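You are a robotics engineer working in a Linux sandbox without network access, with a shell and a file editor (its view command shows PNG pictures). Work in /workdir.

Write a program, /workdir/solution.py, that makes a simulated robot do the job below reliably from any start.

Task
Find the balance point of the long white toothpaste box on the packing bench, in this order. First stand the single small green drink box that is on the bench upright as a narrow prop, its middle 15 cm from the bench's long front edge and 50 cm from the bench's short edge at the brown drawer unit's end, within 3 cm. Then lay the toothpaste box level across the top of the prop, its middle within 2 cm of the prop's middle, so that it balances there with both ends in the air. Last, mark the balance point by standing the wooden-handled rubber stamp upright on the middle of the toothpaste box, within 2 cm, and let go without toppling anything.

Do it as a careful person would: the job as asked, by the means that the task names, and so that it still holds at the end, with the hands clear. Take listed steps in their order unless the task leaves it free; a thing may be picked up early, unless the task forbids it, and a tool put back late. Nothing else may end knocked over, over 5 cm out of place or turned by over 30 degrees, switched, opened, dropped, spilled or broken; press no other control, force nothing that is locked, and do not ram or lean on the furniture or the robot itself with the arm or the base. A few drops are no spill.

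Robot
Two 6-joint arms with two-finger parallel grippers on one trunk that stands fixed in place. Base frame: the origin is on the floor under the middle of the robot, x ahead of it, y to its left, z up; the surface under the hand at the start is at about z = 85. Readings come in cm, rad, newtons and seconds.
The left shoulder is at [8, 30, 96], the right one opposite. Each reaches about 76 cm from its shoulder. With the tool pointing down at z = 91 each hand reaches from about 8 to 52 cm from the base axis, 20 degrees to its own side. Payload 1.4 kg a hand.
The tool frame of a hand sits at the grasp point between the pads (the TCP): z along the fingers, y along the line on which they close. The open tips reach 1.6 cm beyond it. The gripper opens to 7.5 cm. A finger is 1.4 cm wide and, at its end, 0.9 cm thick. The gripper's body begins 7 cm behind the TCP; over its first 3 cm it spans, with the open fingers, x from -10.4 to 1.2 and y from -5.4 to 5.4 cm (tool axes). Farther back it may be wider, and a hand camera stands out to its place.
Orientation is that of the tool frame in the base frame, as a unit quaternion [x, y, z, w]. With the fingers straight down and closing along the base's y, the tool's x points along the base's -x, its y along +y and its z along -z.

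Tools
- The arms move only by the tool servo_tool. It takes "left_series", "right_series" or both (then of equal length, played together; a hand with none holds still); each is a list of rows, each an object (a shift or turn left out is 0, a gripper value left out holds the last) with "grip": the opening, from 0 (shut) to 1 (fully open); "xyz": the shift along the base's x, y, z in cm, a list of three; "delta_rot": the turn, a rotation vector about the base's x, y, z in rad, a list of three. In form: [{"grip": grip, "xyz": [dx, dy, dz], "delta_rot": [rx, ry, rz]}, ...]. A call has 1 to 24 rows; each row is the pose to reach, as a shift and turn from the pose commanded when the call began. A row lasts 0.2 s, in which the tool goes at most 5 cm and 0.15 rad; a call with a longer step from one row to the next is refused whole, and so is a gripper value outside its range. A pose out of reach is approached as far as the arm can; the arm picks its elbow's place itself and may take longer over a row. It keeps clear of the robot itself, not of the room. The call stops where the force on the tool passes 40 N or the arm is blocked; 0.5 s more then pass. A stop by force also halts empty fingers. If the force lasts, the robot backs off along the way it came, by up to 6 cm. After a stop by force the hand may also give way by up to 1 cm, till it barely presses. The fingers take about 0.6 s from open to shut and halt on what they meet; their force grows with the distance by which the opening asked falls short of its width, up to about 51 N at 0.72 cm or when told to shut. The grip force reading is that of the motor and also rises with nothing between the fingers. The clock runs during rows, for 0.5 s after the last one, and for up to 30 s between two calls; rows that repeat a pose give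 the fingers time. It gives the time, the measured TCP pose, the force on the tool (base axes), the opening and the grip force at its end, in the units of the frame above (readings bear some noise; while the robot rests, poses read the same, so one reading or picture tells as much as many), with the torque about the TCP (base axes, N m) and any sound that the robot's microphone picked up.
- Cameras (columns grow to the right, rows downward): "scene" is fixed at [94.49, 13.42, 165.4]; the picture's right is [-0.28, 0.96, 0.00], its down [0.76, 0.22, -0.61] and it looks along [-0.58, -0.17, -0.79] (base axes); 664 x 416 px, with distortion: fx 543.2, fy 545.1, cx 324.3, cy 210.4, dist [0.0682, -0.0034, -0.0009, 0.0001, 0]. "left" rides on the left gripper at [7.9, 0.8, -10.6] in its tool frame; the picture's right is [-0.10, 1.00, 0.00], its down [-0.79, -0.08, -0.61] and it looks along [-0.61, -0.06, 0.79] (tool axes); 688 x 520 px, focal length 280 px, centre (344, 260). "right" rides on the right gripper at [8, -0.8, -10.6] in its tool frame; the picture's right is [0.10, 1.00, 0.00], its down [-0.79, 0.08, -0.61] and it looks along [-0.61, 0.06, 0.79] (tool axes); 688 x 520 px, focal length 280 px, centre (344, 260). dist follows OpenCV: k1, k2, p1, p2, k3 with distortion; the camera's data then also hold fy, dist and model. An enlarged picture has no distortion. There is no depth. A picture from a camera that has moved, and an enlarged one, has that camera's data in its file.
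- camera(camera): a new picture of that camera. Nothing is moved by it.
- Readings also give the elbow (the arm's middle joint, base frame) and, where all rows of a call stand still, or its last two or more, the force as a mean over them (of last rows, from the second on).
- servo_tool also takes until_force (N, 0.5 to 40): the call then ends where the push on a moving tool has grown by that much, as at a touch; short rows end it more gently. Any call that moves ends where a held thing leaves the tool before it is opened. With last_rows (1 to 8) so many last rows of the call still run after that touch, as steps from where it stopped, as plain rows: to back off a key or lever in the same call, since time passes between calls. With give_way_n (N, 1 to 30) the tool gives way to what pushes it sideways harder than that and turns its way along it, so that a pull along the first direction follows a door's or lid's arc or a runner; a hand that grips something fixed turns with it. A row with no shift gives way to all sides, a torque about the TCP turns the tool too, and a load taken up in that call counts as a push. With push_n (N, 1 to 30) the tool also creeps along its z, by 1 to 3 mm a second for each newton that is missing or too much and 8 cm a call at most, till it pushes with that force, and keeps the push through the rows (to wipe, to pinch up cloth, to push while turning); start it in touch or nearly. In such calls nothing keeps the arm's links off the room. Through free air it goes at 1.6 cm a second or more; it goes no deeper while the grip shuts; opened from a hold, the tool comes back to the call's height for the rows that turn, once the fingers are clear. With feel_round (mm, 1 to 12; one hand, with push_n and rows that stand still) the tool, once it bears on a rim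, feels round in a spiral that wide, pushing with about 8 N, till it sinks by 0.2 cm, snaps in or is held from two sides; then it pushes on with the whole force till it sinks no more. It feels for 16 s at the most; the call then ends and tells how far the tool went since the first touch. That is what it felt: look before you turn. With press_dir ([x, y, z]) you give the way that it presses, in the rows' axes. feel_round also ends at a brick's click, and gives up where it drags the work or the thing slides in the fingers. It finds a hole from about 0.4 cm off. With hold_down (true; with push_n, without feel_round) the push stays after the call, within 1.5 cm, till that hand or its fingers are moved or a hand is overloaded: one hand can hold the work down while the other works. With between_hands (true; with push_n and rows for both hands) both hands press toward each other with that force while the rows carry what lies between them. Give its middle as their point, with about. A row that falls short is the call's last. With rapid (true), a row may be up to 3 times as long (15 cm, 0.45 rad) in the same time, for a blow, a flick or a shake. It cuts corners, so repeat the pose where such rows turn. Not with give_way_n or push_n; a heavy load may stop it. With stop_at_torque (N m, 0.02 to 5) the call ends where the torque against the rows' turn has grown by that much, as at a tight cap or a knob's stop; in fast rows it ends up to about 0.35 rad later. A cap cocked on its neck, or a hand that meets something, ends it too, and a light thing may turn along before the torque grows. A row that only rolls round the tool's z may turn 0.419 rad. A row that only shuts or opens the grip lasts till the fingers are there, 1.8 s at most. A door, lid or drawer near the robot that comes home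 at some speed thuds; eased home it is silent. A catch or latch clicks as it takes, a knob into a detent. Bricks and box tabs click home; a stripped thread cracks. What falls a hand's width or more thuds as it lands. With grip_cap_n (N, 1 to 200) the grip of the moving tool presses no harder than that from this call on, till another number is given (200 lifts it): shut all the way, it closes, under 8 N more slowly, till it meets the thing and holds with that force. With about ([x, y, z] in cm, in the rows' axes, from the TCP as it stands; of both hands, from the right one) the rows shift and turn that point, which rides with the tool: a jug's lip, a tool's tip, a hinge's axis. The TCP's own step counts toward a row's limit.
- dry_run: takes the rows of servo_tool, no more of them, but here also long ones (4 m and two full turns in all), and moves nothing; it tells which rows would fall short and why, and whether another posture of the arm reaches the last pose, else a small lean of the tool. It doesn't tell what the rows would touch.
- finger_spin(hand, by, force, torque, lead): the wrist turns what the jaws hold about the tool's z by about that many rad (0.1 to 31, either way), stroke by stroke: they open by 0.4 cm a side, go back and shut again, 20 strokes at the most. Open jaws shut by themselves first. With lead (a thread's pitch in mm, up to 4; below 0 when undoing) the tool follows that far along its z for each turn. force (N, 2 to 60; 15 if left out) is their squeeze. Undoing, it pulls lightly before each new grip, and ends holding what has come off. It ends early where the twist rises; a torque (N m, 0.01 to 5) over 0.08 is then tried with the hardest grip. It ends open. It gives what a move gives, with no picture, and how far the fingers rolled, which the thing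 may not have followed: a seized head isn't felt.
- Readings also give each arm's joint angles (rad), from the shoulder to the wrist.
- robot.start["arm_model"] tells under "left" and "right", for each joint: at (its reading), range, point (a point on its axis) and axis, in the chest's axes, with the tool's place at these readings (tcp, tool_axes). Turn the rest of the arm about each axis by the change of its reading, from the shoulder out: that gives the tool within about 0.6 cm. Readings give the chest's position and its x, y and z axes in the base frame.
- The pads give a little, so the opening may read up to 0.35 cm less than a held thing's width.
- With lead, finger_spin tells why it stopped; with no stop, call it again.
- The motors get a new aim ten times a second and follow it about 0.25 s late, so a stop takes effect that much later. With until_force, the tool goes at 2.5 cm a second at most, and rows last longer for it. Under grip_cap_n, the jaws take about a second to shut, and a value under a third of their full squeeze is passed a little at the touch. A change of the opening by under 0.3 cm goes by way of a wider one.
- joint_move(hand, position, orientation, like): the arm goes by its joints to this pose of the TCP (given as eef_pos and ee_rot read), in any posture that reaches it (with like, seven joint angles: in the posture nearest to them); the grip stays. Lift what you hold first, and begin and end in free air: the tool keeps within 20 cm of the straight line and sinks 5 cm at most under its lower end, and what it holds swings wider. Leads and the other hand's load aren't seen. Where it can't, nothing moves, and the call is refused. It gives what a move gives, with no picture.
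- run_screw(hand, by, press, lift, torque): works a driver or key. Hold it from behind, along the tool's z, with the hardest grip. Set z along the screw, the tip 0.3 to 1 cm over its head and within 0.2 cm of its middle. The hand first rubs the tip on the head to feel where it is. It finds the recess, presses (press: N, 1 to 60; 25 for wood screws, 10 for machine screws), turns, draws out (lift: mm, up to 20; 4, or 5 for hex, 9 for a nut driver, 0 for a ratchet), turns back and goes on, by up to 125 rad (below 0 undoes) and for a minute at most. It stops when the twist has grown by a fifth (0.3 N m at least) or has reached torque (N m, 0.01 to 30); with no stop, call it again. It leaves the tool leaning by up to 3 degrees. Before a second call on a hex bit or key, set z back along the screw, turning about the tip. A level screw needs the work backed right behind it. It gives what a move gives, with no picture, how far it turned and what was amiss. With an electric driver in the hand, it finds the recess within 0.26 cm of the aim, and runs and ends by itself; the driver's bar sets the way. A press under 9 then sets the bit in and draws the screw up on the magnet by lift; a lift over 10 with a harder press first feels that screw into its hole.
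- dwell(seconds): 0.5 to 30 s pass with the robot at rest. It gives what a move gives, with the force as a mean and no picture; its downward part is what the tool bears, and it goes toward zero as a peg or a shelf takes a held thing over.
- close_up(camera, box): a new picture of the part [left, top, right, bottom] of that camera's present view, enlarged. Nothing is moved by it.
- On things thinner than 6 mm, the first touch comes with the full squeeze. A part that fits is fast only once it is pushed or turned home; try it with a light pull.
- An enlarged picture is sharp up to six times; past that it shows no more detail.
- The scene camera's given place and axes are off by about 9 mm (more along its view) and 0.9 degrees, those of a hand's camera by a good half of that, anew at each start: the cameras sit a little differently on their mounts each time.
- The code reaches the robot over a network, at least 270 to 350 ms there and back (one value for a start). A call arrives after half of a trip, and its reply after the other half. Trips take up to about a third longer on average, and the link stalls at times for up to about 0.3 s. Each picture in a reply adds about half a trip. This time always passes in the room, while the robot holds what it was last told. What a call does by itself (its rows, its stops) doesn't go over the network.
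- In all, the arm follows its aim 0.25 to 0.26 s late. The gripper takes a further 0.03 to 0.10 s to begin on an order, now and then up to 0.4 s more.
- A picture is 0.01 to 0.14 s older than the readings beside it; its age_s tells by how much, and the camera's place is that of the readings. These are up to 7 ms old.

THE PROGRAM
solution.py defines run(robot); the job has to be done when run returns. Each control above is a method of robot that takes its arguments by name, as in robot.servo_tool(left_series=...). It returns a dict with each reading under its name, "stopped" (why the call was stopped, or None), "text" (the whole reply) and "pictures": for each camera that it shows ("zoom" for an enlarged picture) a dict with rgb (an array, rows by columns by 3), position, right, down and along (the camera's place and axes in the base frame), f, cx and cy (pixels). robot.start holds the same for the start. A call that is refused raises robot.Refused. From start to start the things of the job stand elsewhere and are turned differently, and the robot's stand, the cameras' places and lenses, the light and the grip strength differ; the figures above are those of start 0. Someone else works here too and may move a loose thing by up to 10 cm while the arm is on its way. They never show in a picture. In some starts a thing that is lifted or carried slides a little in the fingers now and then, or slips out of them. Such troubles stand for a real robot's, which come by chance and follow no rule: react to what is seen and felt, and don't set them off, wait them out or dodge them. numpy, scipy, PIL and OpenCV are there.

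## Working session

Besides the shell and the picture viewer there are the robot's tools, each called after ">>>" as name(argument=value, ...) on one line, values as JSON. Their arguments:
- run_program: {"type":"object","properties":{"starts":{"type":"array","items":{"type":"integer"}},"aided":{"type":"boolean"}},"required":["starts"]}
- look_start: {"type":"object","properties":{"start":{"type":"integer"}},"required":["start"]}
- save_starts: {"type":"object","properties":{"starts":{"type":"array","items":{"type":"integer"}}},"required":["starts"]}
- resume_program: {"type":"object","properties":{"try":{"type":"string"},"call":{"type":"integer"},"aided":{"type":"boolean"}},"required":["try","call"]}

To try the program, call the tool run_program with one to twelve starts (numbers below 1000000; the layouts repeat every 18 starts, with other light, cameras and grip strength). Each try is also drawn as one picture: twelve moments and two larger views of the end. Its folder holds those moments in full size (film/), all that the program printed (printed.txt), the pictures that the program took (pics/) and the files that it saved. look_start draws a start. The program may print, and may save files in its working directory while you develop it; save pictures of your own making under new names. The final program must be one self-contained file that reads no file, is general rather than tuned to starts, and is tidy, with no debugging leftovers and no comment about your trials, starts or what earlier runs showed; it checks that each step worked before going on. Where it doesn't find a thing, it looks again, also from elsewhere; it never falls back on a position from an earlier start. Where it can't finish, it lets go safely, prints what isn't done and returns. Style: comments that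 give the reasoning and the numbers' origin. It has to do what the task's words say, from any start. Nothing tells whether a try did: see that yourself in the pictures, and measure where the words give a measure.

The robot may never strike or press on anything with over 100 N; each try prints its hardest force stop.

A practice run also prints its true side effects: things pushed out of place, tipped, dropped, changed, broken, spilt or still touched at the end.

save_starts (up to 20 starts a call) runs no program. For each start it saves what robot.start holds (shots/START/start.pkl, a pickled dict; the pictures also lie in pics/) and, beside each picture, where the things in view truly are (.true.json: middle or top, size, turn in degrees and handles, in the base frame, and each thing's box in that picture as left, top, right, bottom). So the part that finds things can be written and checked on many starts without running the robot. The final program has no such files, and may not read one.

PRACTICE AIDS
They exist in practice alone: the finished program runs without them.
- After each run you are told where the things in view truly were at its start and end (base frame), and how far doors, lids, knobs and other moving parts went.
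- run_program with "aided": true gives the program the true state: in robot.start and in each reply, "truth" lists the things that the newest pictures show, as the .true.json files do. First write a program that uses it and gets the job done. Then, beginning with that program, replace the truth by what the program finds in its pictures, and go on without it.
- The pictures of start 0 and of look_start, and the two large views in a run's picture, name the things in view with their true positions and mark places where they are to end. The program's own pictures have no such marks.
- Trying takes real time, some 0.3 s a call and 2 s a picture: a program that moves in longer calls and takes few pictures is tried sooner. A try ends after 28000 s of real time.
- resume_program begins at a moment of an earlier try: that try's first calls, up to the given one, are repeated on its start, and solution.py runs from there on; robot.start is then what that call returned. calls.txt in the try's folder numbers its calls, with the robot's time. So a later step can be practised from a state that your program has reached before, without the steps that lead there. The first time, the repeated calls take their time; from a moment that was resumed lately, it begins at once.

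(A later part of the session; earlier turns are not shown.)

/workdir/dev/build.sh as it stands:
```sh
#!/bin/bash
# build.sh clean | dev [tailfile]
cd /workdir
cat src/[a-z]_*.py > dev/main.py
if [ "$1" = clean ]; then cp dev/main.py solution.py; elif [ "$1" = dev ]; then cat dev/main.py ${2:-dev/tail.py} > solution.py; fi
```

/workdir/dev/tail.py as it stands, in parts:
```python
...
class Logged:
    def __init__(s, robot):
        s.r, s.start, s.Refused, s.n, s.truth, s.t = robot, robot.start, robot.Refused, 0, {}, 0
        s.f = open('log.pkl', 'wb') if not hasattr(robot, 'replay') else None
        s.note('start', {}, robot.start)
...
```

View /workdir/runs/010_start0/film.png

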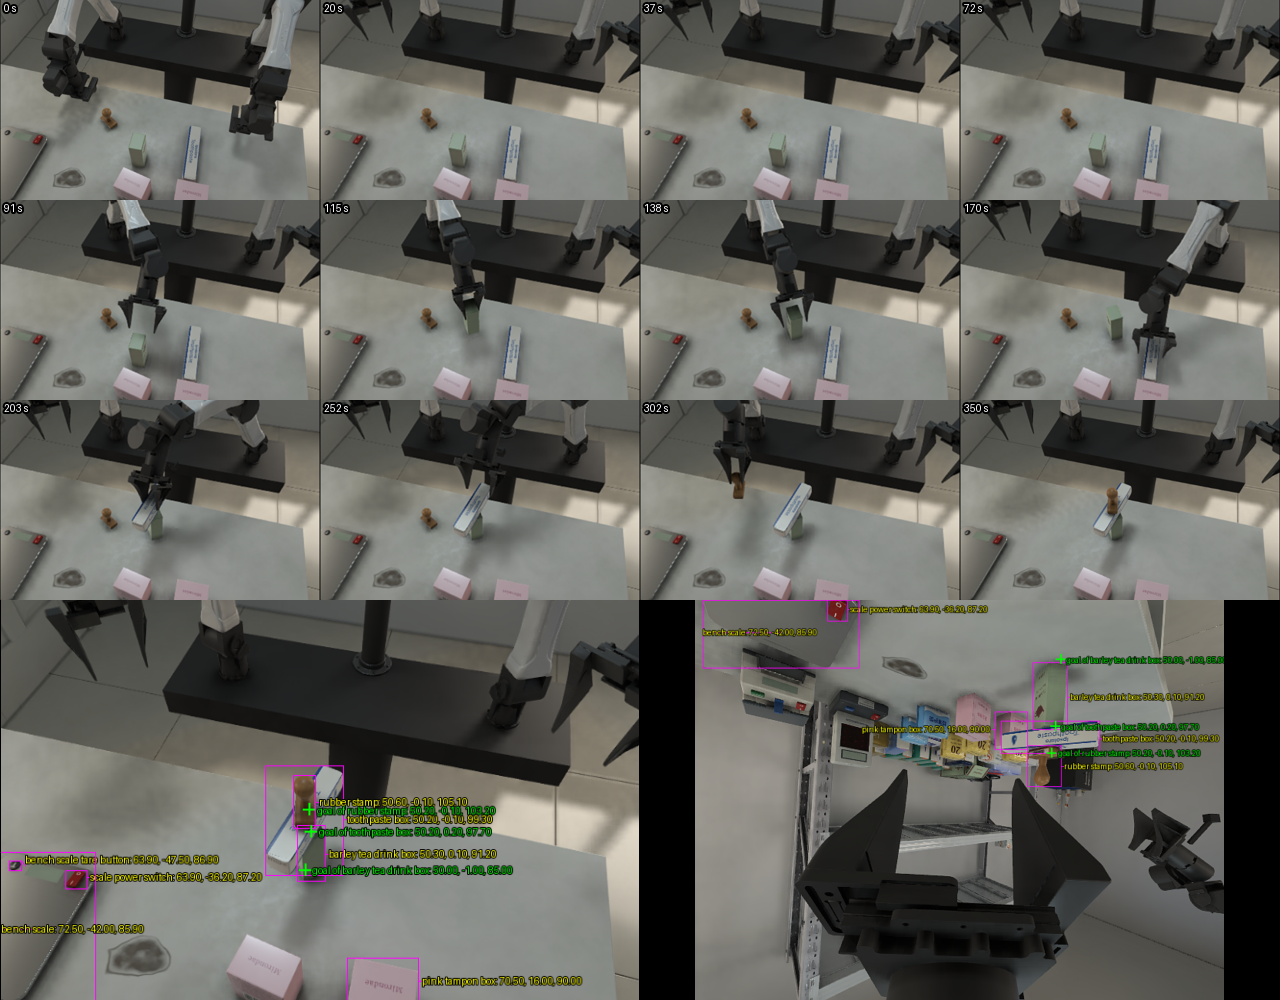

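```bash
cd /workdir && sed -i "s/if not hasattr(robot, 'replay') else None/if type(robot).__name__ != 'Replay' else None/" dev/tail.py && dev/build.sh dev
```

```text
(no output)
```

>>> run_program(starts=[1,2,3,5], aided=true)

```text
start 1: the program ran to its end; ended at 321 s after 184 calls; force stops 0; side effects: none; picture: runs/011_start1/film.png
truly, at the start (base frame, cm): barley tea drink box middle [57.1, 2.4, 91.2], turned 43.0 degrees; packing bench top [67.5, -21.0, 85.0], turned -90.0 degrees; toothpaste box middle [52.4, 21.4, 86.9], turned -46.0 degrees; rubber stamp middle [48.4, -15.8, 88.9], turned 4.0 degrees; pink tampon box middle [65.5, 21.0, 90.0], turned -87.0 degrees; bench scale middle [67.5, -37.0, 85.9], turned -90.0 degrees; yellow pad pack middle [74.0, 37.0, 90.4], turned -76.0 degrees; goods-in card middle [65.5, -55.5, 85.0], turned -87.0 degrees; pink tampon box middle [67.0, 5.0, 90.0], turned -99.0 degrees; yellow pad pack middle [79.0, 19.0, 90.4], turned -95.0 degrees
truly, at the end (base frame, cm): barley tea drink box middle [44.9, 4.0, 91.2]; packing bench top [67.5, -21.0, 85.0], turned -90.0 degrees; toothpaste box middle [45.0, 4.1, 99.3], turned 14.0 degrees; rubber stamp middle [44.9, 4.5, 105.1], turned 6.0 degrees; scale power switch middle [58.9, -31.2, 87.2], turned to -9.0 degrees (shut -9.0, open 9.0); pink tampon box middle [65.5, 21.0, 90.0], turned -87.0 degrees; bench scale middle [67.5, -37.0, 85.9], turned -90.0 degrees; yellow pad pack middle [74.0, 37.0, 90.4], turned -76.0 degrees
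truly, parts that move: scale power switch turns from -9 (shut) to 9 (open) degrees: -9 at the start, -9 to -9 on the way, -9 at the end; bench scale tare button slides from 0 (shut) to 2 (open) mm: -0 at the start, -0 to -0 on the way, -0 at the end; reader power switch turns from -9 (shut) to 9 (open) degrees: -9 at the start, -9 to -9 on the way, -9 at the end; reader clear key slides from 0 (shut) to 3 (open) mm: -0 at the start, -0 to -0 on the way, -0 at the end; printer power switch turns from -9 (shut) to 9 (open) degrees: -9 at the start, -9 to -9 on the way, -9 at the end
Done: prop, toothpaste box and stamp stand.
calls 184 cpu 118

start 2: the program ran to its end; ended at 302 s after 182 calls; force stops 0; side effects: none; picture: runs/011_start2/film.png
truly, at the start (base frame, cm): barley tea drink box middle [62.5, -17.2, 91.2], turned -13.0 degrees; packing bench top [72.5, -26.0, 85.0], turned -90.0 degrees; toothpaste box middle [55.2, 13.7, 86.9], turned 162.0 degrees; rubber stamp middle [43.1, -25.1, 88.9], turned 39.0 degrees; scale power switch middle [63.9, -36.2, 87.2], turned to -9.0 degrees (shut -9.0, open 9.0); pink tampon box middle [70.5, 16.0, 90.0], turned -87.0 degrees; bench scale tare button middle [63.9, -47.5, 86.9], slid to -0.0 (shut 0.0, open 0.2); yellow pad pack middle [79.0, 32.0, 90.4], turned -76.0 degrees; bench scale middle [72.5, -42.0, 85.9], turned -90.0 degrees; pink tampon box middle [72.0, 0.0, 90.0], turned -99.0 degrees
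truly, at the end (base frame, cm): barley tea drink box middle [50.2, -0.9, 91.2]; packing bench top [72.5, -26.0, 85.0], turned -90.0 degrees; toothpaste box middle [50.4, -0.5, 99.3], turned 163.0 degrees; rubber stamp middle [50.6, -0.7, 105.1], turned -3.0 degrees; scale power switch middle [63.9, -36.2, 87.2], turned to -9.0 degrees (shut -9.0, open 9.0); bench scale tare button middle [63.9, -47.5, 86.9], slid to -0.0 (shut 0.0, open 0.2); bench scale middle [72.5, -42.0, 85.9], turned -90.0 degrees
truly, parts that move: scale power switch turns from -9 (shut) to 9 (open) degrees: -9 at the start, -9 to -9 on the way, -9 at the end; bench scale tare button slides from 0 (shut) to 2 (open) mm: -0 at the start, -0 to -0 on the way, -0 at the end; reader power switch turns from -9 (shut) to 9 (open) degrees: -9 at the start, -9 to -9 on the way, -9 at the end; printer power switch turns from -9 (shut) to 9 (open) degrees: -9 at the start, -9 to -9 on the way, -9 at the end; reader clear key slides from 0 (shut) to 3 (open) mm: -0 at the start, -0 to -0 on the way, -0 at the end; printer lid latch slides from 0 (shut) to 7 (open) mm: -0 at the start, -0 to -0 on the way, -0 at the end
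Done: prop, toothpaste box and stamp stand.
calls 182 cpu 107

start 3: the program ran to its end; ended at 320 s after 183 calls; force stops 0; side effects: none; picture: runs/011_start3/film.png
truly, at the start (base frame, cm): barley tea drink box middle [63.9, -9.3, 91.2], turned 52.0 degrees; packing bench top [72.5, -21.0, 85.0], turned -90.0 degrees; toothpaste box middle [56.9, 19.5, 86.9], turned -69.0 degrees; rubber stamp middle [45.5, -21.6, 88.9], turned 136.0 degrees; scale power switch middle [63.9, -31.2, 87.2], turned to -9.0 degrees (shut -9.0, open 9.0); bench scale tare button middle [63.9, -42.5, 86.9], slid to -0.0 (shut 0.0, open 0.2); pink tampon box middle [70.5, 21.0, 90.0], turned -87.0 degrees; bench scale middle [72.5, -37.0, 85.9], turned -90.0 degrees; yellow pad pack middle [79.0, 37.0, 90.4], turned -76.0 degrees; goods-in card middle [70.5, -55.5, 85.0], turned -87.0 degrees; pink tampon box middle [72.0, 5.0, 90.0], turned -99.0 degrees
truly, at the end (base frame, cm): barley tea drink box middle [50.0, 3.8, 91.2]; packing bench top [72.5, -21.0, 85.0], turned -90.0 degrees; toothpaste box middle [49.9, 4.1, 99.3], turned 5.0 degrees; rubber stamp middle [49.9, 4.1, 105.1], turned -166.0 degrees; scale power switch middle [63.9, -31.2, 87.2], turned to -9.0 degrees (shut -9.0, open 9.0); bench scale tare button middle [63.9, -42.5, 86.9], slid to -0.0 (shut 0.0, open 0.2); pink tampon box middle [70.5, 21.0, 90.0], turned -87.0 degrees
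truly, parts that move: scale power switch turns from -9 (shut) to 9 (open) degrees: -9 at the start, -9 to -9 on the way, -9 at the end; bench scale tare button slides from 0 (shut) to 2 (open) mm: -0 at the start, -0 to -0 on the way, -0 at the end; reader power switch turns from -9 (shut) to 9 (open) degrees: -9 at the start, -9 to -9 on the way, -9 at the end; printer power switch turns from -9 (shut) to 9 (open) degrees: -9 at the start, -9 to -9 on the way, -9 at the end; reader clear key slides from 0 (shut) to 3 (open) mm: -0 at the start, -0 to -0 on the way, -0 at the end; printer lid latch slides from 0 (shut) to 7 (open) mm: -0 at the start, -0 to -0 on the way, -0 at the end; print key slides from 0 (shut) to 3 (open) mm: -0 at the start, -0 to -0 on the way, -0 at the end
Done: prop, toothpaste box and stamp stand.
calls 183 cpu 119

start 5: the program ran to its end; ended at 322 s after 190 calls; force stops 0; side effects: none; picture: runs/011_start5/film.png
truly, at the start (base frame, cm): barley tea drink box middle [54.7, -2.5, 91.2], turned -121.0 degrees; toothpaste box middle [51.0, 21.2, 86.9], turned -62.0 degrees; rubber stamp middle [36.4, -12.5, 88.9], turned -74.0 degrees; pink tampon box middle [65.5, 21.0, 90.0], turned -87.0 degrees; yellow pad pack middle [74.0, 37.0, 90.4], turned -76.0 degrees; goods-in card middle [65.5, -55.5, 85.0], turned -87.0 degrees; pink tampon box middle [67.0, 5.0, 90.0], turned -99.0 degrees; yellow pad pack middle [79.0, 19.0, 90.4], turned -95.0 degrees
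truly, at the end (base frame, cm): barley tea drink box middle [45.3, 3.7, 91.2]; packing bench top [67.5, -21.0, 85.0], turned -90.0 degrees; toothpaste box middle [45.4, 3.7, 99.3], turned 13.0 degrees; rubber stamp middle [45.4, 3.9, 105.1], turned 2.0 degrees; scale power switch middle [58.9, -31.2, 87.2], turned to -9.0 degrees (shut -9.0, open 9.0); pink tampon box middle [65.5, 21.0, 90.0], turned -87.0 degrees; bench scale middle [67.5, -37.0, 85.9], turned -90.0 degrees; yellow pad pack middle [74.0, 37.0, 90.4], turned -76.0 degrees
truly, parts that move: scale power switch turns from -9 (shut) to 9 (open) degrees: -9 at the start, -9 to -9 on the way, -9 at the end; bench scale tare button slides from 0 (shut) to 2 (open) mm: -0 at the start, -0 to -0 on the way, -0 at the end; reader power switch turns from -9 (shut) to 9 (open) degrees: -9 at the start, -9 to -9 on the way, -9 at the end; reader clear key slides from 0 (shut) to 3 (open) mm: -0 at the start, -0 to -0 on the way, -0 at the end
Done: prop, toothpaste box and stamp stand.
calls 190 cpu 116
```

```bash
cd /workdir; ls runs | tail -4; ls runs/011_start1; grep -H "SETBACK\|FAILED\|TEXT" runs/011*/trace.txt | cut -c1-200
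```

```text
011_start1
011_start2
011_start3
011_start5
calls.txt
film
film.png
log.pkl
ov
pics
printed.txt
solution.py
trace.txt
runs/011_start1/trace.txt:[ 14  15s]   relocate pink box FAILED
```

>>> run_program(starts=[4,6,7,8,9,10,11,12,13,14,15,16], aided=true)

```text
start 4: the program ran to its end; ended at 434 s after 230 calls; force stops 0; side effects: none; picture: runs/012_start4/film.png
truly, at the start (base frame, cm): barley tea drink box middle [62.2, -8.1, 91.2], turned 56.0 degrees; packing bench top [72.5, -26.0, 85.0], turned -90.0 degrees; toothpaste box middle [55.1, 11.9, 86.9], turned -162.0 degrees; rubber stamp middle [42.6, -12.9, 88.9], turned -22.0 degrees; scale power switch middle [63.9, -36.2, 87.2], turned to -9.0 degrees (shut -9.0, open 9.0); bench scale tare button middle [63.9, -47.5, 86.9], slid to -0.0 (shut 0.0, open 0.2); pink tampon box middle [70.5, 16.0, 90.0], turned -87.0 degrees; bench scale middle [72.5, -42.0, 85.9], turned -90.0 degrees; goods-in card middle [70.5, -60.5, 85.0], turned -87.0 degrees; pink tampon box middle [72.0, 0.0, 90.0], turned -99.0 degrees
truly, at the end (base frame, cm): barley tea drink box middle [50.1, -1.2, 91.2]; packing bench top [72.5, -26.0, 85.0], turned -90.0 degrees; toothpaste box middle [50.1, -1.2, 99.3], turned 167.0 degrees; rubber stamp middle [50.4, -1.0, 105.1], turned -36.0 degrees; scale power switch middle [63.9, -36.2, 87.2], turned to -9.0 degrees (shut -9.0, open 9.0); bench scale tare button middle [63.9, -47.5, 86.9], slid to -0.0 (shut 0.0, open 0.2); pink tampon box middle [70.5, 16.0, 90.0], turned -87.0 degrees
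truly, parts that move: scale power switch turns from -9 (shut) to 9 (open) degrees: -9 at the start, -9 to -9 on the way, -9 at the end; bench scale tare button slides from 0 (shut) to 2 (open) mm: -0 at the start, -0 to -0 on the way, -0 at the end; reader power switch turns from -9 (shut) to 9 (open) degrees: -9 at the start, -9 to -9 on the way, -9 at the end; reader clear key slides from 0 (shut) to 3 (open) mm: -0 at the start, -0 to -0 on the way, -0 at the end; printer power switch turns from -9 (shut) to 9 (open) degrees: -9 at the start, -9 to -9 on the way, -9 at the end
Setback: the toothpaste box slipped out of the fingers
Done: prop, toothpaste box and stamp stand.
calls 230 cpu 182

start 6: the program ran to its end; ended at 370 s after 195 calls; force stops 0; side effects: none; picture: runs/012_start6/film.png
truly, at the start (base frame, cm): barley tea drink box middle [53.7, -16.5, 91.2], turned 179.0 degrees; toothpaste box middle [51.0, 19.5, 86.9], turned -32.0 degrees; rubber stamp middle [43.3, -17.6, 88.9], turned 69.0 degrees; pink tampon box middle [65.5, 21.0, 90.0], turned -87.0 degrees; yellow pad pack middle [74.0, 37.0, 90.4], turned -76.0 degrees; goods-in card middle [65.5, -55.5, 85.0], turned -87.0 degrees; pink tampon box middle [67.0, 5.0, 90.0], turned -99.0 degrees; yellow pad pack middle [79.0, 19.0, 90.4], turned -95.0 degrees
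truly, at the end (base frame, cm): barley tea drink box middle [45.2, 4.2, 91.2]; packing bench top [67.5, -21.0, 85.0], turned -90.0 degrees; toothpaste box middle [45.2, 4.5, 99.3], turned -1.0 degrees; rubber stamp middle [45.4, 4.5, 105.1], turned 174.0 degrees; scale power switch middle [58.9, -31.2, 87.2], turned to -9.0 degrees (shut -9.0, open 9.0); pink tampon box middle [65.5, 21.0, 90.0], turned -87.0 degrees; bench scale middle [67.5, -37.0, 85.9], turned -90.0 degrees; yellow pad pack middle [74.0, 37.0, 90.4], turned -76.0 degrees; goods-in card middle [65.5, -55.5, 85.0], turned -87.0 degrees
truly, parts that move: bench scale tare button slides from 0 (shut) to 2 (open) mm: -0 at the start, -0 to -0 on the way, -0 at the end; scale power switch turns from -9 (shut) to 9 (open) degrees: -9 at the start, -9 to -9 on the way, -9 at the end; printer power switch turns from -9 (shut) to 9 (open) degrees: -9 at the start, -9 to -9 on the way, -9 at the end; reader power switch turns from -9 (shut) to 9 (open) degrees: -9 at the start, -9 to -9 on the way, -9 at the end; reader clear key slides from 0 (shut) to 3 (open) mm: -0 at the start, -0 to -0 on the way, -0 at the end; print key slides from 0 (shut) to 3 (open) mm: -0 at the start, -0 to -0 on the way, -0 at the end; printer lid latch slides from 0 (shut) to 7 (open) mm: -0 at the start, -0 to -0 on the way, -0 at the end
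Done: prop, toothpaste box and stamp stand.
calls 195 cpu 152

start 7: the program ran to its end; ended at 373 s after 200 calls; force stops 0; side effects: none; picture: runs/012_start7/film.png
truly, at the start (base frame, cm): barley tea drink box middle [58.7, -21.9, 91.2], turned -57.0 degrees; packing bench top [72.5, -26.0, 85.0], turned -90.0 degrees; toothpaste box middle [51.7, 16.9, 86.9], turned 172.0 degrees; rubber stamp middle [42.6, -24.7, 88.9], turned 79.0 degrees; pink tampon box middle [70.5, 16.0, 90.0], turned -87.0 degrees; scale power switch middle [63.9, -36.2, 87.2], turned to -9.0 degrees (shut -9.0, open 9.0); bench scale tare button middle [63.9, -47.5, 86.9], slid to -0.0 (shut 0.0, open 0.2); yellow pad pack middle [79.0, 32.0, 90.4], turned -76.0 degrees; bench scale middle [72.5, -42.0, 85.9], turned -90.0 degrees; pink tampon box middle [72.0, 0.0, 90.0], turned -99.0 degrees
truly, at the end (base frame, cm): barley tea drink box middle [50.4, -1.2, 91.2]; packing bench top [72.5, -26.0, 85.0], turned -90.0 degrees; toothpaste box middle [50.3, -1.0, 99.3], turned 130.0 degrees; rubber stamp middle [50.1, -1.0, 105.1], turned 137.0 degrees; scale power switch middle [63.9, -36.2, 87.2], turned to -9.0 degrees (shut -9.0, open 9.0); bench scale tare button middle [63.9, -47.5, 86.9], slid to -0.0 (shut 0.0, open 0.2); pink tampon box middle [70.5, 16.0, 90.0], turned -87.0 degrees; bench scale middle [72.5, -42.0, 85.9], turned -90.0 degrees
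truly, parts that move: scale power switch turns from -9 (shut) to 9 (open) degrees: -9 at the start, -9 to -9 on the way, -9 at the end; bench scale tare button slides from 0 (shut) to 2 (open) mm: -0 at the start, -0 to -0 on the way, -0 at the end; printer power switch turns from -9 (shut) to 9 (open) degrees: -9 at the start, -9 to -9 on the way, -9 at the end; reader clear key slides from 0 (shut) to 3 (open) mm: -0 at the start, -0 to -0 on the way, -0 at the end; reader power switch turns from -9 (shut) to 9 (open) degrees: -9 at the start, -9 to -9 on the way, -9 at the end; print key slides from 0 (shut) to 3 (open) mm: -0 at the start, -0 to -0 on the way, -0 at the end; printer lid latch slides from 0 (shut) to 7 (open) mm: -0 at the start, -0 to -0 on the way, -0 at the end
Setback: the toothpaste box is not where it was
Done: prop, toothpaste box and stamp stand.
calls 200 cpu 161

start 8: the program ran to its end; ended at 361 s after 192 calls; force stops 0; side effects: none; picture: runs/012_start8/film.png
truly, at the start (base frame, cm): barley tea drink box middle [55.5, -6.6, 91.2], turned 22.0 degrees; packing bench top [67.5, -16.0, 85.0], turned -90.0 degrees; toothpaste box middle [53.7, 24.8, 86.9], turned -60.0 degrees; rubber stamp middle [38.0, -2.4, 88.9], turned 1.0 degrees; pink tampon box middle [65.5, 26.0, 90.0], turned -87.0 degrees; bench scale middle [67.5, -32.0, 85.9], turned -90.0 degrees; goods-in card middle [65.5, -50.5, 85.0], turned -87.0 degrees; pink tampon box middle [67.0, 10.0, 90.0], turned -99.0 degrees; yellow pad pack middle [74.0, 42.0, 90.4], turned -76.0 degrees; yellow pad pack middle [79.0, 24.0, 90.4], turned -95.0 degrees
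truly, at the end (base frame, cm): barley tea drink box middle [44.9, 9.7, 91.2]; packing bench top [67.5, -16.0, 85.0], turned -90.0 degrees; toothpaste box middle [44.9, 10.0, 99.3], turned 15.0 degrees; rubber stamp middle [44.7, 10.4, 105.1], turned 27.0 degrees; scale power switch middle [58.9, -26.2, 87.2], turned to -9.0 degrees (shut -9.0, open 9.0); pink tampon box middle [65.5, 26.0, 90.0], turned -87.0 degrees; bench scale middle [67.5, -32.0, 85.9], turned -90.0 degrees; yellow pad pack middle [74.0, 42.0, 90.4], turned -76.0 degrees
truly, parts that move: scale power switch turns from -9 (shut) to 9 (open) degrees: -9 at the start, -9 to -9 on the way, -9 at the end; bench scale tare button slides from 0 (shut) to 2 (open) mm: -0 at the start, -0 to -0 on the way, -0 at the end; printer power switch turns from -9 (shut) to 9 (open) degrees: -9 at the start, -9 to -9 on the way, -9 at the end; reader power switch turns from -9 (shut) to 9 (open) degrees: -9 at the start, -9 to -9 on the way, -9 at the end; reader clear key slides from 0 (shut) to 3 (open) mm: -0 at the start, -0 to -0 on the way, -0 at the end; printer lid latch slides from 0 (shut) to 7 (open) mm: -0 at the start, -0 to -0 on the way, -0 at the end; print key slides from 0 (shut) to 3 (open) mm: -0 at the start, -0 to -0 on the way, -0 at the end
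Done: prop, toothpaste box and stamp stand.
calls 192 cpu 151

start 9: the program ran to its end; ended at 2414 s after 1007 calls; force stops 0; side effects: none; picture: runs/012_start9/film.png
truly, at the start (base frame, cm): barley tea drink box middle [59.5, -11.0, 91.2], turned -136.0 degrees; packing bench top [72.5, -16.0, 85.0], turned -90.0 degrees; toothpaste box middle [55.4, 23.6, 86.9], turned -137.0 degrees; rubber stamp middle [51.0, -9.9, 88.9], turned -22.0 degrees; scale power switch middle [63.9, -26.2, 87.2], turned to -9.0 degrees (shut -9.0, open 9.0); pink tampon box middle [70.5, 26.0, 90.0], turned -87.0 degrees; bench scale middle [72.5, -32.0, 85.9], turned -90.0 degrees; goods-in card middle [70.5, -50.5, 85.0], turned -87.0 degrees; pink tampon box middle [72.0, 10.0, 90.0], turned -99.0 degrees; yellow pad pack middle [79.0, 42.0, 90.4], turned -76.0 degrees; yellow pad pack middle [84.0, 24.0, 90.4], turned -95.0 degrees
truly, at the end (base frame, cm): barley tea drink box middle [49.8, 10.4, 91.2]; packing bench top [72.5, -16.0, 85.0], turned -90.0 degrees; toothpaste box middle [55.4, 23.6, 86.9], turned -137.0 degrees; rubber stamp middle [51.0, -9.9, 88.9], turned -22.0 degrees; scale power switch middle [63.9, -26.2, 87.2], turned to -9.0 degrees (shut -9.0, open 9.0); pink tampon box middle [70.5, 26.0, 90.0], turned -87.0 degrees; bench scale middle [72.5, -32.0, 85.9], turned -90.0 degrees
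truly, parts that move: scale power switch turns from -9 (shut) to 9 (open) degrees: -9 at the start, -9 to -9 on the way, -9 at the end; bench scale tare button slides from 0 (shut) to 2 (open) mm: -0 at the start, -0 to -0 on the way, -0 at the end; printer power switch turns from -9 (shut) to 9 (open) degrees: -9 at the start, -9 to -9 on the way, -9 at the end; reader clear key slides from 0 (shut) to 3 (open) mm: -0 at the start, -0 to -0 on the way, -0 at the end; print key slides from 0 (shut) to 3 (open) mm: -0 at the start, -0 to -0 on the way, -0 at the end; reader power switch turns from -9 (shut) to 9 (open) degrees: -9 at the start, -9 to -9 on the way, -9 at the end; printer lid latch slides from 0 (shut) to 7 (open) mm: -0 at the start, -0 to -0 on the way, -0 at the end
Setback: the drink box would not come to rest
Setback: no clear way for the right arm
Setback: the drink box would not come to rest
Setback: the drink box would not come to rest
Setback: the drink box would not come to rest
Setback: the drink box would not come to rest
Setback: the drink box would not come to rest
Setback: the drink box would not come to rest
Setback: no way found to move the toothpaste box
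Setback: no way found to move the toothpaste box
Setback: no way found to move the toothpaste box
Setback: no way found to move the toothpaste box
Setback: no way found to move the toothpaste box
Not done: the placing of the toothpaste box, the stamp
calls 1007 cpu 1497

start 10: the program ran to its end; ended at 263 s after 140 calls; force stops 0; side effects: toothpaste box is still touched; picture: runs/012_start10/film.png
truly, at the start (base frame, cm): barley tea drink box middle [52.7, 3.2, 91.2], turned -6.0 degrees; toothpaste box middle [46.3, 24.9, 86.9], turned 45.0 degrees; rubber stamp middle [41.8, -10.0, 88.9], turned 116.0 degrees; scale power switch middle [58.9, -26.2, 87.2], turned to -9.0 degrees (shut -9.0, open 9.0); pink tampon box middle [65.5, 26.0, 90.0], turned -87.0 degrees; bench scale middle [67.5, -32.0, 85.9], turned -90.0 degrees; goods-in card middle [65.5, -50.5, 85.0], turned -87.0 degrees; pink tampon box middle [67.0, 10.0, 90.0], turned -99.0 degrees; yellow pad pack middle [74.0, 42.0, 90.4], turned -76.0 degrees; yellow pad pack middle [79.0, 24.0, 90.4], turned -95.0 degrees
truly, at the end (base frame, cm): barley tea drink box middle [45.2, 9.0, 91.2]; packing bench top [67.5, -16.0, 85.0], turned -90.0 degrees; toothpaste box middle [45.0, 9.1, 108.4], turned -14.0 degrees; rubber stamp middle [41.8, -10.0, 88.9], turned 116.0 degrees; pink tampon box middle [67.0, 10.0, 90.0], turned -99.0 degrees; pink tampon box middle [65.5, 26.0, 90.0], turned -87.0 degrees; bench scale tare button middle [58.9, -37.5, 86.9], slid to -0.0 (shut 0.0, open 0.2); scale power switch middle [58.9, -26.2, 87.2], turned to -9.0 degrees (shut -9.0, open 9.0); bench scale middle [67.5, -32.0, 85.9], turned -90.0 degrees; blue liner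 pack middle [81.0, 6.0, 89.1], turned -86.0 degrees; yellow pad pack middle [79.0, 24.0, 90.4], turned -95.0 degrees; goods-in card middle [65.5, -50.5, 85.0], turned -87.0 degrees
truly, parts that move: scale power switch turns from -9 (shut) to 9 (open) degrees: -9 at the start, -9 to -9 on the way, -9 at the end; bench scale tare button slides from 0 (shut) to 2 (open) mm: -0 at the start, -0 to -0 on the way, -0 at the end; reader power switch turns from -9 (shut) to 9 (open) degrees: -9 at the start, -9 to -9 on the way, -9 at the end; reader clear key slides from 0 (shut) to 3 (open) mm: -0 at the start, -0 to -0 on the way, -0 at the end
Setback: the toothpaste box would not line up with its place
Setback: no place to put the toothpaste box down
Setback: no place to put the toothpaste box down
Setback: no place to put the toothpaste box down
Setback: a pose is out of the left arm's reach
Setback: a pose is out of the left arm's reach
Setback: a pose is out of the left arm's reach
Setback: a pose is out of the left arm's reach
Setback: a pose is out of the left arm's reach
Setback: a pose is out of the left arm's reach
Setback: a pose is out of the left arm's reach
Setback: a pose is out of the left arm's reach
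Setback: a pose is out of the left arm's reach
Not done: the placing of the toothpaste box, the stamp
calls 140 cpu 113

start 11: the program ran to its end; ended at 727 s after 362 calls; force stops 0; side effects: none; picture: runs/012_start11/film.png
truly, at the start (base frame, cm): barley tea drink box middle [53.7, -11.8, 91.2], turned -118.0 degrees; toothpaste box middle [50.1, 17.2, 86.9], turned 176.0 degrees; rubber stamp middle [33.2, -14.8, 88.9], turned 140.0 degrees; scale power switch middle [58.9, -31.2, 87.2], turned to -9.0 degrees (shut -9.0, open 9.0); pink tampon box middle [65.5, 21.0, 90.0], turned -87.0 degrees; bench scale middle [67.5, -37.0, 85.9], turned -90.0 degrees; yellow pad pack middle [74.0, 37.0, 90.4], turned -76.0 degrees; goods-in card middle [65.5, -55.5, 85.0], turned -87.0 degrees; pink tampon box middle [67.0, 5.0, 90.0], turned -99.0 degrees
truly, at the end (base frame, cm): barley tea drink box middle [45.2, 4.1, 91.2]; packing bench top [67.5, -21.0, 85.0], turned -90.0 degrees; toothpaste box middle [45.2, 4.2, 99.3], turned 131.0 degrees; rubber stamp middle [45.4, 4.7, 105.1], turned 131.0 degrees; scale power switch middle [58.9, -31.2, 87.2], turned to -9.0 degrees (shut -9.0, open 9.0); pink tampon box middle [65.5, 21.0, 90.0], turned -87.0 degrees; bench scale middle [67.5, -37.0, 85.9], turned -90.0 degrees; yellow pad pack middle [74.0, 37.0, 90.4], turned -76.0 degrees; goods-in card middle [65.5, -55.5, 85.0], turned -87.0 degrees
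truly, parts that move: scale power switch turns from -9 (shut) to 9 (open) degrees: -9 at the start, -9 to -9 on the way, -9 at the end; bench scale tare button slides from 0 (shut) to 2 (open) mm: -0 at the start, -0 to -0 on the way, -0 at the end; printer power switch turns from -9 (shut) to 9 (open) degrees: -9 at the start, -9 to -9 on the way, -9 at the end; reader power switch turns from -9 (shut) to 9 (open) degrees: -9 at the start, -9 to -9 on the way, -9 at the end; reader clear key slides from 0 (shut) to 3 (open) mm: -0 at the start, -0 to -0 on the way, -0 at the end; printer lid latch slides from 0 (shut) to 7 (open) mm: -0 at the start, -0 to -0 on the way, -0 at the end; print key slides from 0 (shut) to 3 (open) mm: -0 at the start, -0 to -0 on the way, -0 at the end
Setback: the toothpaste box is not where it was
Setback: the toothpaste box slipped out of the fingers
Setback: the stamp would not line up with its place
Done: prop, toothpaste box and stamp stand.
calls 362 cpu 387

start 12: the program ran to its end; ended at 344 s after 193 calls; force stops 0; side effects: none; picture: runs/012_start12/film.png
truly, at the start (base frame, cm): barley tea drink box middle [59.9, -10.2, 91.2], turned -177.0 degrees; packing bench top [72.5, -26.0, 85.0], turned -90.0 degrees; toothpaste box middle [52.5, 13.5, 86.9], turned 120.0 degrees; rubber stamp middle [37.7, -15.7, 88.9], turned 60.0 degrees; scale power switch middle [63.9, -36.2, 87.2], turned to -9.0 degrees (shut -9.0, open 9.0); bench scale tare button middle [63.9, -47.5, 86.9], slid to -0.0 (shut 0.0, open 0.2); pink tampon box middle [70.5, 16.0, 90.0], turned -87.0 degrees; bench scale middle [72.5, -42.0, 85.9], turned -90.0 degrees; goods-in card middle [70.5, -60.5, 85.0],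 turned -87.0 degrees; pink tampon box middle [72.0, 0.0, 90.0], turned -99.0 degrees
truly, at the end (base frame, cm): barley tea drink box middle [50.1, -0.9, 91.2]; packing bench top [72.5, -26.0, 85.0], turned -90.0 degrees; toothpaste box middle [50.1, -0.9, 99.3], turned 166.0 degrees; rubber stamp middle [50.0, -1.0, 105.1], turned 149.0 degrees; scale power switch middle [63.9, -36.2, 87.2], turned to -9.0 degrees (shut -9.0, open 9.0); bench scale tare button middle [63.9, -47.5, 86.9], slid to -0.0 (shut 0.0, open 0.2); bench scale middle [72.5, -42.0, 85.9], turned -90.0 degrees
truly, parts that move: scale power switch turns from -9 (shut) to 9 (open) degrees: -9 at the start, -9 to -9 on the way, -9 at the end; bench scale tare button slides from 0 (shut) to 2 (open) mm: -0 at the start, -0 to -0 on the way, -0 at the end; reader power switch turns from -9 (shut) to 9 (open) degrees: -9 at the start, -9 to -9 on the way, -9 at the end; reader clear key slides from 0 (shut) to 3 (open) mm: -0 at the start, -0 to -0 on the way, -0 at the end; printer power switch turns from -9 (shut) to 9 (open) degrees: -9 at the start, -9 to -9 on the way, -9 at the end
Done: prop, toothpaste box and stamp stand.
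calls 193 cpu 135

start 13: the program ran to its end; ended at 376 s after 197 calls; force stops 0; side effects: none; picture: runs/012_start13/film.png
truly, at the start (base frame, cm): barley tea drink box middle [55.9, 2.1, 91.2], turned -156.0 degrees; packing bench top [67.5, -16.0, 85.0], turned -90.0 degrees; toothpaste box middle [50.7, 26.8, 86.9], turned -154.0 degrees; rubber stamp middle [35.1, -1.5, 88.9], turned -48.0 degrees; scale power switch middle [58.9, -26.2, 87.2], turned to -9.0 degrees (shut -9.0, open 9.0); bench scale tare button middle [58.9, -37.5, 86.9], slid to -0.0 (shut 0.0, open 0.2); bench scale middle [67.5, -32.0, 85.9], turned -90.0 degrees; goods-in card middle [65.5, -50.5, 85.0], turned -87.0 degrees; pink tampon box middle [65.5, 26.0, 90.0], turned -87.0 degrees; pink tampon box middle [67.0, 10.0, 90.0], turned -99.0 degrees
truly, at the end (base frame, cm): barley tea drink box middle [45.2, 9.8, 91.2]; packing bench top [67.5, -16.0, 85.0], turned -90.0 degrees; toothpaste box middle [45.3, 9.9, 99.3], turned 130.0 degrees; rubber stamp middle [45.5, 10.0, 105.1], turned -49.0 degrees; bench scale tare button middle [58.9, -37.5, 86.9], slid to -0.0 (shut 0.0, open 0.2); scale power switch middle [58.9, -26.2, 87.2], turned to -9.0 degrees (shut -9.0, open 9.0); pink tampon box middle [65.7, 26.3, 90.0]; bench scale middle [67.5, -32.0, 85.9], turned -90.0 degrees; goods-in card middle [65.5, -50.5, 85.0], turned -87.0 degrees
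truly, parts that move: scale power switch turns from -9 (shut) to 9 (open) degrees: -9 at the start, -9 to -9 on the way, -9 at the end; bench scale tare button slides from 0 (shut) to 2 (open) mm: -0 at the start, -0 to -0 on the way, -0 at the end; reader power switch turns from -9 (shut) to 9 (open) degrees: -9 at the start, -9 to -9 on the way, -9 at the end; reader clear key slides from 0 (shut) to 3 (open) mm: -0 at the start, -0 to -0 on the way, -0 at the end; printer power switch turns from -9 (shut) to 9 (open) degrees: -9 at the start, -9 to -9 on the way, -9 at the end
Setback: the toothpaste box is not where it was
Done: prop, toothpaste box and stamp stand.
calls 197 cpu 166

start 14: the program ran to its end; ended at 397 s after 196 calls; force stops 0; side effects: toothpaste box tipped; picture: runs/012_start14/film.png
truly, at the start (base frame, cm): barley tea drink box middle [54.4, 4.3, 91.2], turned 97.0 degrees; packing bench top [67.5, -16.0, 85.0], turned -90.0 degrees; toothpaste box middle [47.5, 26.4, 86.9], turned -71.0 degrees; rubber stamp middle [41.2, -2.2, 88.9], turned -151.0 degrees; scale power switch middle [58.9, -26.2, 87.2], turned to -9.0 degrees (shut -9.0, open 9.0); bench scale middle [67.5, -32.0, 85.9], turned -90.0 degrees; goods-in card middle [65.5, -50.5, 85.0], turned -87.0 degrees; pink tampon box middle [65.5, 26.0, 90.0], turned -87.0 degrees; pink tampon box middle [67.0, 10.0, 90.0], turned -99.0 degrees
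truly, at the end (base frame, cm): barley tea drink box middle [45.2, 8.9, 91.2]; packing bench top [67.5, -16.0, 85.0], turned -90.0 degrees; toothpaste box middle [45.1, 8.8, 99.5], turned -55.0 degrees; rubber stamp middle [45.1, 9.1, 105.5], turned -76.0 degrees; scale power switch middle [58.9, -26.2, 87.2], turned to -9.0 degrees (shut -9.0, open 9.0); pink tampon box middle [65.5, 26.0, 90.0], turned -87.0 degrees; bench scale middle [67.5, -32.0, 85.9], turned -90.0 degrees; yellow pad pack middle [74.0, 42.0, 90.4], turned -76.0 degrees; pink tampon box middle [67.0, 10.0, 90.0], turned -99.0 degrees
truly, parts that move: scale power switch turns from -9 (shut) to 9 (open) degrees: -9 at the start, -9 to -9 on the way, -9 at the end; bench scale tare button slides from 0 (shut) to 2 (open) mm: -0 at the start, -0 to -0 on the way, -0 at the end; reader power switch turns from -9 (shut) to 9 (open) degrees: -9 at the start, -9 to -9 on the way, -9 at the end; reader clear key slides from 0 (shut) to 3 (open) mm: -0 at the start, -0 to -0 on the way, -0 at the end
Setback: the toothpaste box is not where it was
Setback: no way found to move the toothpaste box
Done: prop, toothpaste box and stamp stand.
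calls 196 cpu 171

start 15: the program ran to its end; ended at 483 s after 236 calls; force stops 0; side effects: none; picture: runs/012_start15/film.png
truly, at the start (base frame, cm): barley tea drink box middle [52.5, -4.4, 91.2], turned -137.0 degrees; packing bench top [67.5, -26.0, 85.0], turned -90.0 degrees; toothpaste box middle [47.5, 12.1, 86.9], turned -140.0 degrees; rubber stamp middle [41.5, -9.5, 88.9], turned -69.0 degrees; scale power switch middle [58.9, -36.2, 87.2], turned to -9.0 degrees (shut -9.0, open 9.0); bench scale tare button middle [58.9, -47.5, 86.9], slid to -0.0 (shut 0.0, open 0.2); pink tampon box middle [65.5, 16.0, 90.0], turned -87.0 degrees; bench scale middle [67.5, -42.0, 85.9], turned -90.0 degrees; goods-in card middle [65.5, -60.5, 85.0], turned -87.0 degrees; pink tampon box middle [67.0, 0.0, 90.0], turned -99.0 degrees; yellow pad pack middle [79.0, 14.0, 90.4], turned -95.0 degrees
truly, at the end (base frame, cm): barley tea drink box middle [45.1, -0.4, 91.2]; packing bench top [67.5, -26.0, 85.0], turned -90.0 degrees; toothpaste box middle [45.2, -0.6, 99.3], turned 129.0 degrees; rubber stamp middle [45.4, -1.0, 105.1], turned -71.0 degrees; scale power switch middle [58.9, -36.2, 87.2], turned to -9.0 degrees (shut -9.0, open 9.0); bench scale tare button middle [58.9, -47.5, 86.9], slid to -0.0 (shut 0.0, open 0.2); bench scale middle [67.5, -42.0, 85.9], turned -90.0 degrees; pink tampon box middle [65.5, 16.0, 90.0], turned -87.0 degrees; yellow pad pack middle [74.0, 32.0, 90.4], turned -76.0 degrees
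truly, parts that move: scale power switch turns from -9 (shut) to 9 (open) degrees: -9 at the start, -9 to -9 on the way, -9 at the end; bench scale tare button slides from 0 (shut) to 2 (open) mm: -0 at the start, -0 to -0 on the way, -0 at the end; reader power switch turns from -9 (shut) to 9 (open) degrees: -9 at the start, -9 to -9 on the way, -9 at the end
Done: prop, toothpaste box and stamp stand.
calls 236 cpu 238

start 16: the program ran to its end; ended at 488 s after 244 calls; force stops 0; side effects: none; picture: runs/012_start16/film.png
truly, at the start (base frame, cm): barley tea drink box middle [59.8, -5.3, 91.2], turned 125.0 degrees; toothpaste box middle [51.9, 25.2, 86.9], turned 62.0 degrees; rubber stamp middle [37.1, -2.9, 88.9], turned 10.0 degrees; scale power switch middle [58.9, -26.2, 87.2], turned to -9.0 degrees (shut -9.0, open 9.0); pink tampon box middle [65.5, 26.0, 90.0], turned -87.0 degrees; bench scale middle [67.5, -32.0, 85.9], turned -90.0 degrees; goods-in card middle [65.5, -50.5, 85.0], turned -87.0 degrees; pink tampon box middle [67.0, 10.0, 90.0], turned -99.0 degrees; yellow pad pack middle [74.0, 42.0, 90.4], turned -76.0 degrees; yellow pad pack middle [79.0, 24.0, 90.4], turned -95.0 degrees
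truly, at the end (base frame, cm): barley tea drink box middle [45.2, 8.1, 91.2]; packing bench top [67.5, -16.0, 85.0], turned -90.0 degrees; toothpaste box middle [45.0, 8.2, 99.3], turned -14.0 degrees; rubber stamp middle [45.0, 8.5, 105.1], turned -19.0 degrees; bench scale tare button middle [58.9, -37.5, 86.9], slid to -0.0 (shut 0.0, open 0.2); scale power switch middle [58.9, -26.2, 87.2], turned to -9.0 degrees (shut -9.0, open 9.0); pink tampon box middle [65.5, 26.0, 90.0], turned -87.0 degrees; bench scale middle [67.5, -32.0, 85.9], turned -90.0 degrees; goods-in card middle [65.5, -50.5, 85.0], turned -87.0 degrees
truly, parts that move: scale power switch turns from -9 (shut) to 9 (open) degrees: -9 at the start, -9 to -9 on the way, -9 at the end; bench scale tare button slides from 0 (shut) to 2 (open) mm: -0 at the start, -0 to -0 on the way, -0 at the end; printer power switch turns from -9 (shut) to 9 (open) degrees: -9 at the start, -9 to -9 on the way, -9 at the end; reader power switch turns from -9 (shut) to 9 (open) degrees: -9 at the start, -9 to -9 on the way, -9 at the end; reader clear key slides from 0 (shut) to 3 (open) mm: -0 at the start, -0 to -0 on the way, -0 at the end; printer lid latch slides from 0 (shut) to 7 (open) mm: -0 at the start, -0 to -0 on the way, -0 at the end; print key slides from 0 (shut) to 3 (open) mm: -0 at the start, -0 to -0 on the way, -0 at the end
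Setback: the right arm was stopped: stopped in row 10 (right hand): the held thing left the tool; the commanded pose is now the measured one
Setback: the drink box slipped out of the fingers
Setback: the toothpaste box is not where it was
Done: prop, toothpaste box and stamp stand.
calls 244 cpu 200
```

```bash
cd /workdir; grep -H "SETBACK\|FAILED\|TEXT\|Trace" runs/012*/trace.txt | cut -c10-200 | awk '{k=$1; c[k]++; if (c[k]<6) print}'
```

```text
start10/trace.txt:[119 234s] SETBACK the toothpaste box would not line up with its place
start10/trace.txt:[126 240s] SETBACK no place to put the toothpaste box down
start10/trace.txt:[133 249s] SETBACK no place to put the toothpaste box down
start10/trace.txt:[140 258s] SETBACK no place to put the toothpaste box down
start10/trace.txt:[140 258s] SETBACK a pose is out of the left arm's reach
start10/trace.txt:[140 258s] SETBACK a pose is out of the left arm's reach
start10/trace.txt:[140 258s] SETBACK a pose is out of the left arm's reach
start10/trace.txt:[140 258s] SETBACK a pose is out of the left arm's reach
start11/trace.txt:[ 75 141s]   relocate toothpaste box FAILED
start11/trace.txt:[ 75 141s] SETBACK the toothpaste box is not where it was
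start11/trace.txt:[100 185s] SETBACK the toothpaste box slipped out of the fingers
start11/trace.txt:[257 504s] SETBACK the stamp would not line up with its place
start12/trace.txt:[  8  14s]   relocate pink box FAILED
start13/trace.txt:[  7  14s]   relocate toothpaste box FAILED
start13/trace.txt:[ 15  14s]   relocate pink box FAILED
start13/trace.txt:[ 82 159s]   relocate toothpaste box FAILED
start13/trace.txt:[ 82 159s] SETBACK the toothpaste box is not where it was
start14/trace.txt:[  8  15s]   relocate pink box FAILED
start14/trace.txt:[ 80 158s]   relocate toothpaste box FAILED
start14/trace.txt:[ 80 158s] SETBACK the toothpaste box is not where it was
start14/trace.txt:[ 87 177s] SETBACK no way found to move the toothpaste box
start15/trace.txt:[  7  14s]   relocate toothpaste box FAILED
start15/trace.txt:[  9  14s]   relocate pink box FAILED
start16/trace.txt:[ 45 105s] SETBACK the right arm was stopped: stopped in row 10 (right hand): the held thing left the tool; the commanded pose is now the measured one
start16/trace.txt:[ 46 106s] SETBACK the drink box slipped out of the fingers
start16/trace.txt:[121 231s]   relocate toothpaste box FAILED
start16/trace.txt:[121 231s] SETBACK the toothpaste box is not where it was
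start4/trace.txt:[101 188s] SETBACK the toothpaste box slipped out of the fingers
start7/trace.txt:[ 14  14s]   relocate pink box FAILED
start7/trace.txt:[ 83 161s]   relocate toothpaste box FAILED
start7/trace.txt:[ 83 161s] SETBACK the toothpaste box is not where it was
start8/trace.txt:[  8  14s]   relocate pink box FAILED
start9/trace.txt:[115 178s] SETBACK the drink box would not come to rest
start9/trace.txt:[123 185s] SETBACK no clear way for the right arm
start9/trace.txt:[251 406s] SETBACK the drink box would not come to rest
start9/trace.txt:[382 644s] SETBACK the drink box would not come to rest
start9/trace.txt:[500 882s] SETBACK the drink box would not come to rest
start9/trace.txt:[629 1196s] SETBACK the drink box would not come to rest
start9/trace.txt:[753 1560s] SETBACK the drink box would not come to rest
start9/trace.txt:[875 1921s] SETBACK the drink box would not come to rest
start9/trace.txt:[987 2337s]    TEXT ["right hand out of reach, approached as far as the arm can: row 1 (row 1: the arm can't take that pose from this posture; short by 0.0 cm and 0.07 rad)"]
start9/trace.txt:[995 2361s] SETBACK no way found to move the toothpaste box
start9/trace.txt:[998 2361s] SETBACK no way found to move the toothpaste box
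start9/trace.txt:[1001 2361s] SETBACK no way found to move the toothpaste box
start9/trace.txt:[1004 2361s] SETBACK no way found to move the toothpaste box
start9/trace.txt:[1007 2361s] SETBACK no way found to move the toothpaste box
```

```bash
cd /workdir && sed -n '/PLAN tooth/,/no place/p' runs/012_start10/trace.txt | cut -c1-190 | head -48
```

```text
[ 72 150s] PLAN toothpaste box left cost 3.0 tilt 30 to [45.77  8.49 97.49]
[ 74 160s]     reach left (44.5 21.9 102.0 y-135 l150.0) miss [-0.1   0.25  0.36] 0.5 deg
[ 77 160s]   relocate toothpaste box (46.9 24.4 86.9 y45 l0.1) l0.89 r0.64 s0.80 true [46.3, 24.9, 86.9] y45.0 t0 err [ 0.6  -0.54 -0.03]
[ 78 166s]     reach left (44.4 21.8 93.3 y-135 l149.7) miss [ 0.26 -0.1   0.38] 0.5 deg
[ 81 166s]   relocate toothpaste box (47.0 24.4 86.9 y45 l0.1) l0.83 r0.62 s0.79 true [46.3, 24.9, 86.9] y45.0 t0 err [ 0.66 -0.46 -0.03]
[ 82 171s]     reach left (44.5 21.9 93.4 y-135 l149.7) miss [-0.05 -0.06  0.05] 0.4 deg
[ 83 174s]     reach left (47.0 24.4 88.0 y-135 l149.7) miss [ 0.09 -0.16  0.08] 0.5 deg
[ 86 174s]   relocate toothpaste box (47.0 24.5 86.9 y45 l0.1) l0.66 r0.67 s0.76 true [46.3, 24.9, 86.9] y45.0 t0 err [ 0.7  -0.39 -0.  ]
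[ 87 179s]     reach left (47.0 24.5 87.3 y-135 l149.7) miss [-0.12  0.1  -0.16] 0.3 deg
[ 90 179s]   relocate toothpaste box (47.0 24.6 86.9 y45 l0.0) l0.62 r0.68 s0.76 true [46.3, 24.9, 86.9] y45.0 t0 err [ 0.69 -0.29 -0.02]
[ 93 189s]     reach left (46.8 24.4 90.5 y-135 l149.7) miss [-0.13  0.04 -0.1 ] 0.3 deg
[ 93 189s] picked width 4.12
[ 96 189s]   held (46.9 24.7 90.2 y45 l1.2) l0.64 r0.64 s0.77 grasp [-0.27  0.03  0.27] true [46.2, 24.9, 90.3] y45.0 t0 err [ 0.66 -0.16 -0.09]
[ 97 201s]     reach left (46.1 16.6 103.0 y165 l149.8) miss [ 0.46  0.27 -0.04] 1.4 deg
[ 98 203s]     reach left (45.5 8.7 103.0 y165 l149.8) miss [-0.18  0.03  1.01] 1.6 deg
[101 203s]   held (45.9 9.1 103.8 y-16 l2.7) l0.80 r0.71 s0.79 grasp [-0.15 -0.03  0.18] true [45.1, 9.2, 103.8] y-15.0 t1 err [ 0.81 -0.13  0.05]
[103 212s]     reach left (45.7 8.7 102.0 y164 l149.2) miss [-0.06 -0.02 -0.22] 0.4 deg
[106 212s]   held (45.7 8.8 101.3 y-14 l9.7) l0.65 r0.82 s0.81 grasp [ 0.02 -0.07  0.44] true [45.0, 8.7, 101.6] y-14.0 t3 err [ 0.7   0.05 -0.29]
[107 219s]     reach left (45.7 8.7 102.3 y158 l146.2) miss [ 0.09 -0.03 -0.13] 0.7 deg
[110 219s]   held (46.0 8.4 102.1 y-15 l4.7) l0.77 r0.67 s0.80 grasp [-0.38 -0.07  0.27] true [45.2, 8.6, 102.1] y-14.0 t11 err [ 0.8  -0.22 -0.01]
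[112 226s]     reach left (45.4 8.8 101.9 y162 l148.1) miss [ 0.05 -0.04 -0.15] 0.2 deg
[115 226s]   held (45.9 8.4 101.8 y-15 l3.7) l0.70 r0.68 s0.79 grasp [-0.32 -0.03  0.2 ] true [45.1, 8.6, 101.8] y-14.0 t7 err [ 0.81 -0.23  0.02]
[116 234s]     reach left (45.5 8.8 101.9 y164 l148.6) miss [-0.18  0.12  0.07] 0.1 deg
[119 234s]   held (45.7 9.0 101.6 y-14 l6.9) l0.71 r0.77 s0.80 grasp [-0.08  0.02  0.45] true [44.9, 9.1, 101.9] y-14.0 t3 err [ 0.79 -0.08 -0.3 ]
[119 234s] SETBACK the toothpaste box would not line up with its place
[120 240s]     reach left (45.4 9.1 103.9 y164 l148.8) miss [-0.09  0.01  0.73] 1.2 deg
[123 240s] review 
        drink box (45.9 8.6 91.2 y161 l0.4) n15 true [45.2, 9.0, 91.2] yNone tNone err [ 0.71 -0.37  0.01] 
        toothpaste box (45.7 9.0 101.6 y-14 l7.0) n3 true [44.9, 9.1, 104.4] y-14.0 t3 err [ 0.79 -0.09 -2.81] 
        stamp (42.5 -10.5 88.8 y115 l0.1) n20 true [41.8, -10.0, 88.9] y116.0 t0 err [ 0.65 -0.48 -0.06] [45.73  8.63 85.  ]
[126 240s]   held (45.7 9.0 104.3 y-14 l4.1) l0.77 r0.88 s0.84 grasp [-0.05 -0.08  0.5 ] true [44.9, 9.1, 104.4] y-14.0 t3 err [ 0.8  -0.09 -0.12]
[126 240s] SETBACK no place to put the toothpaste box down
```

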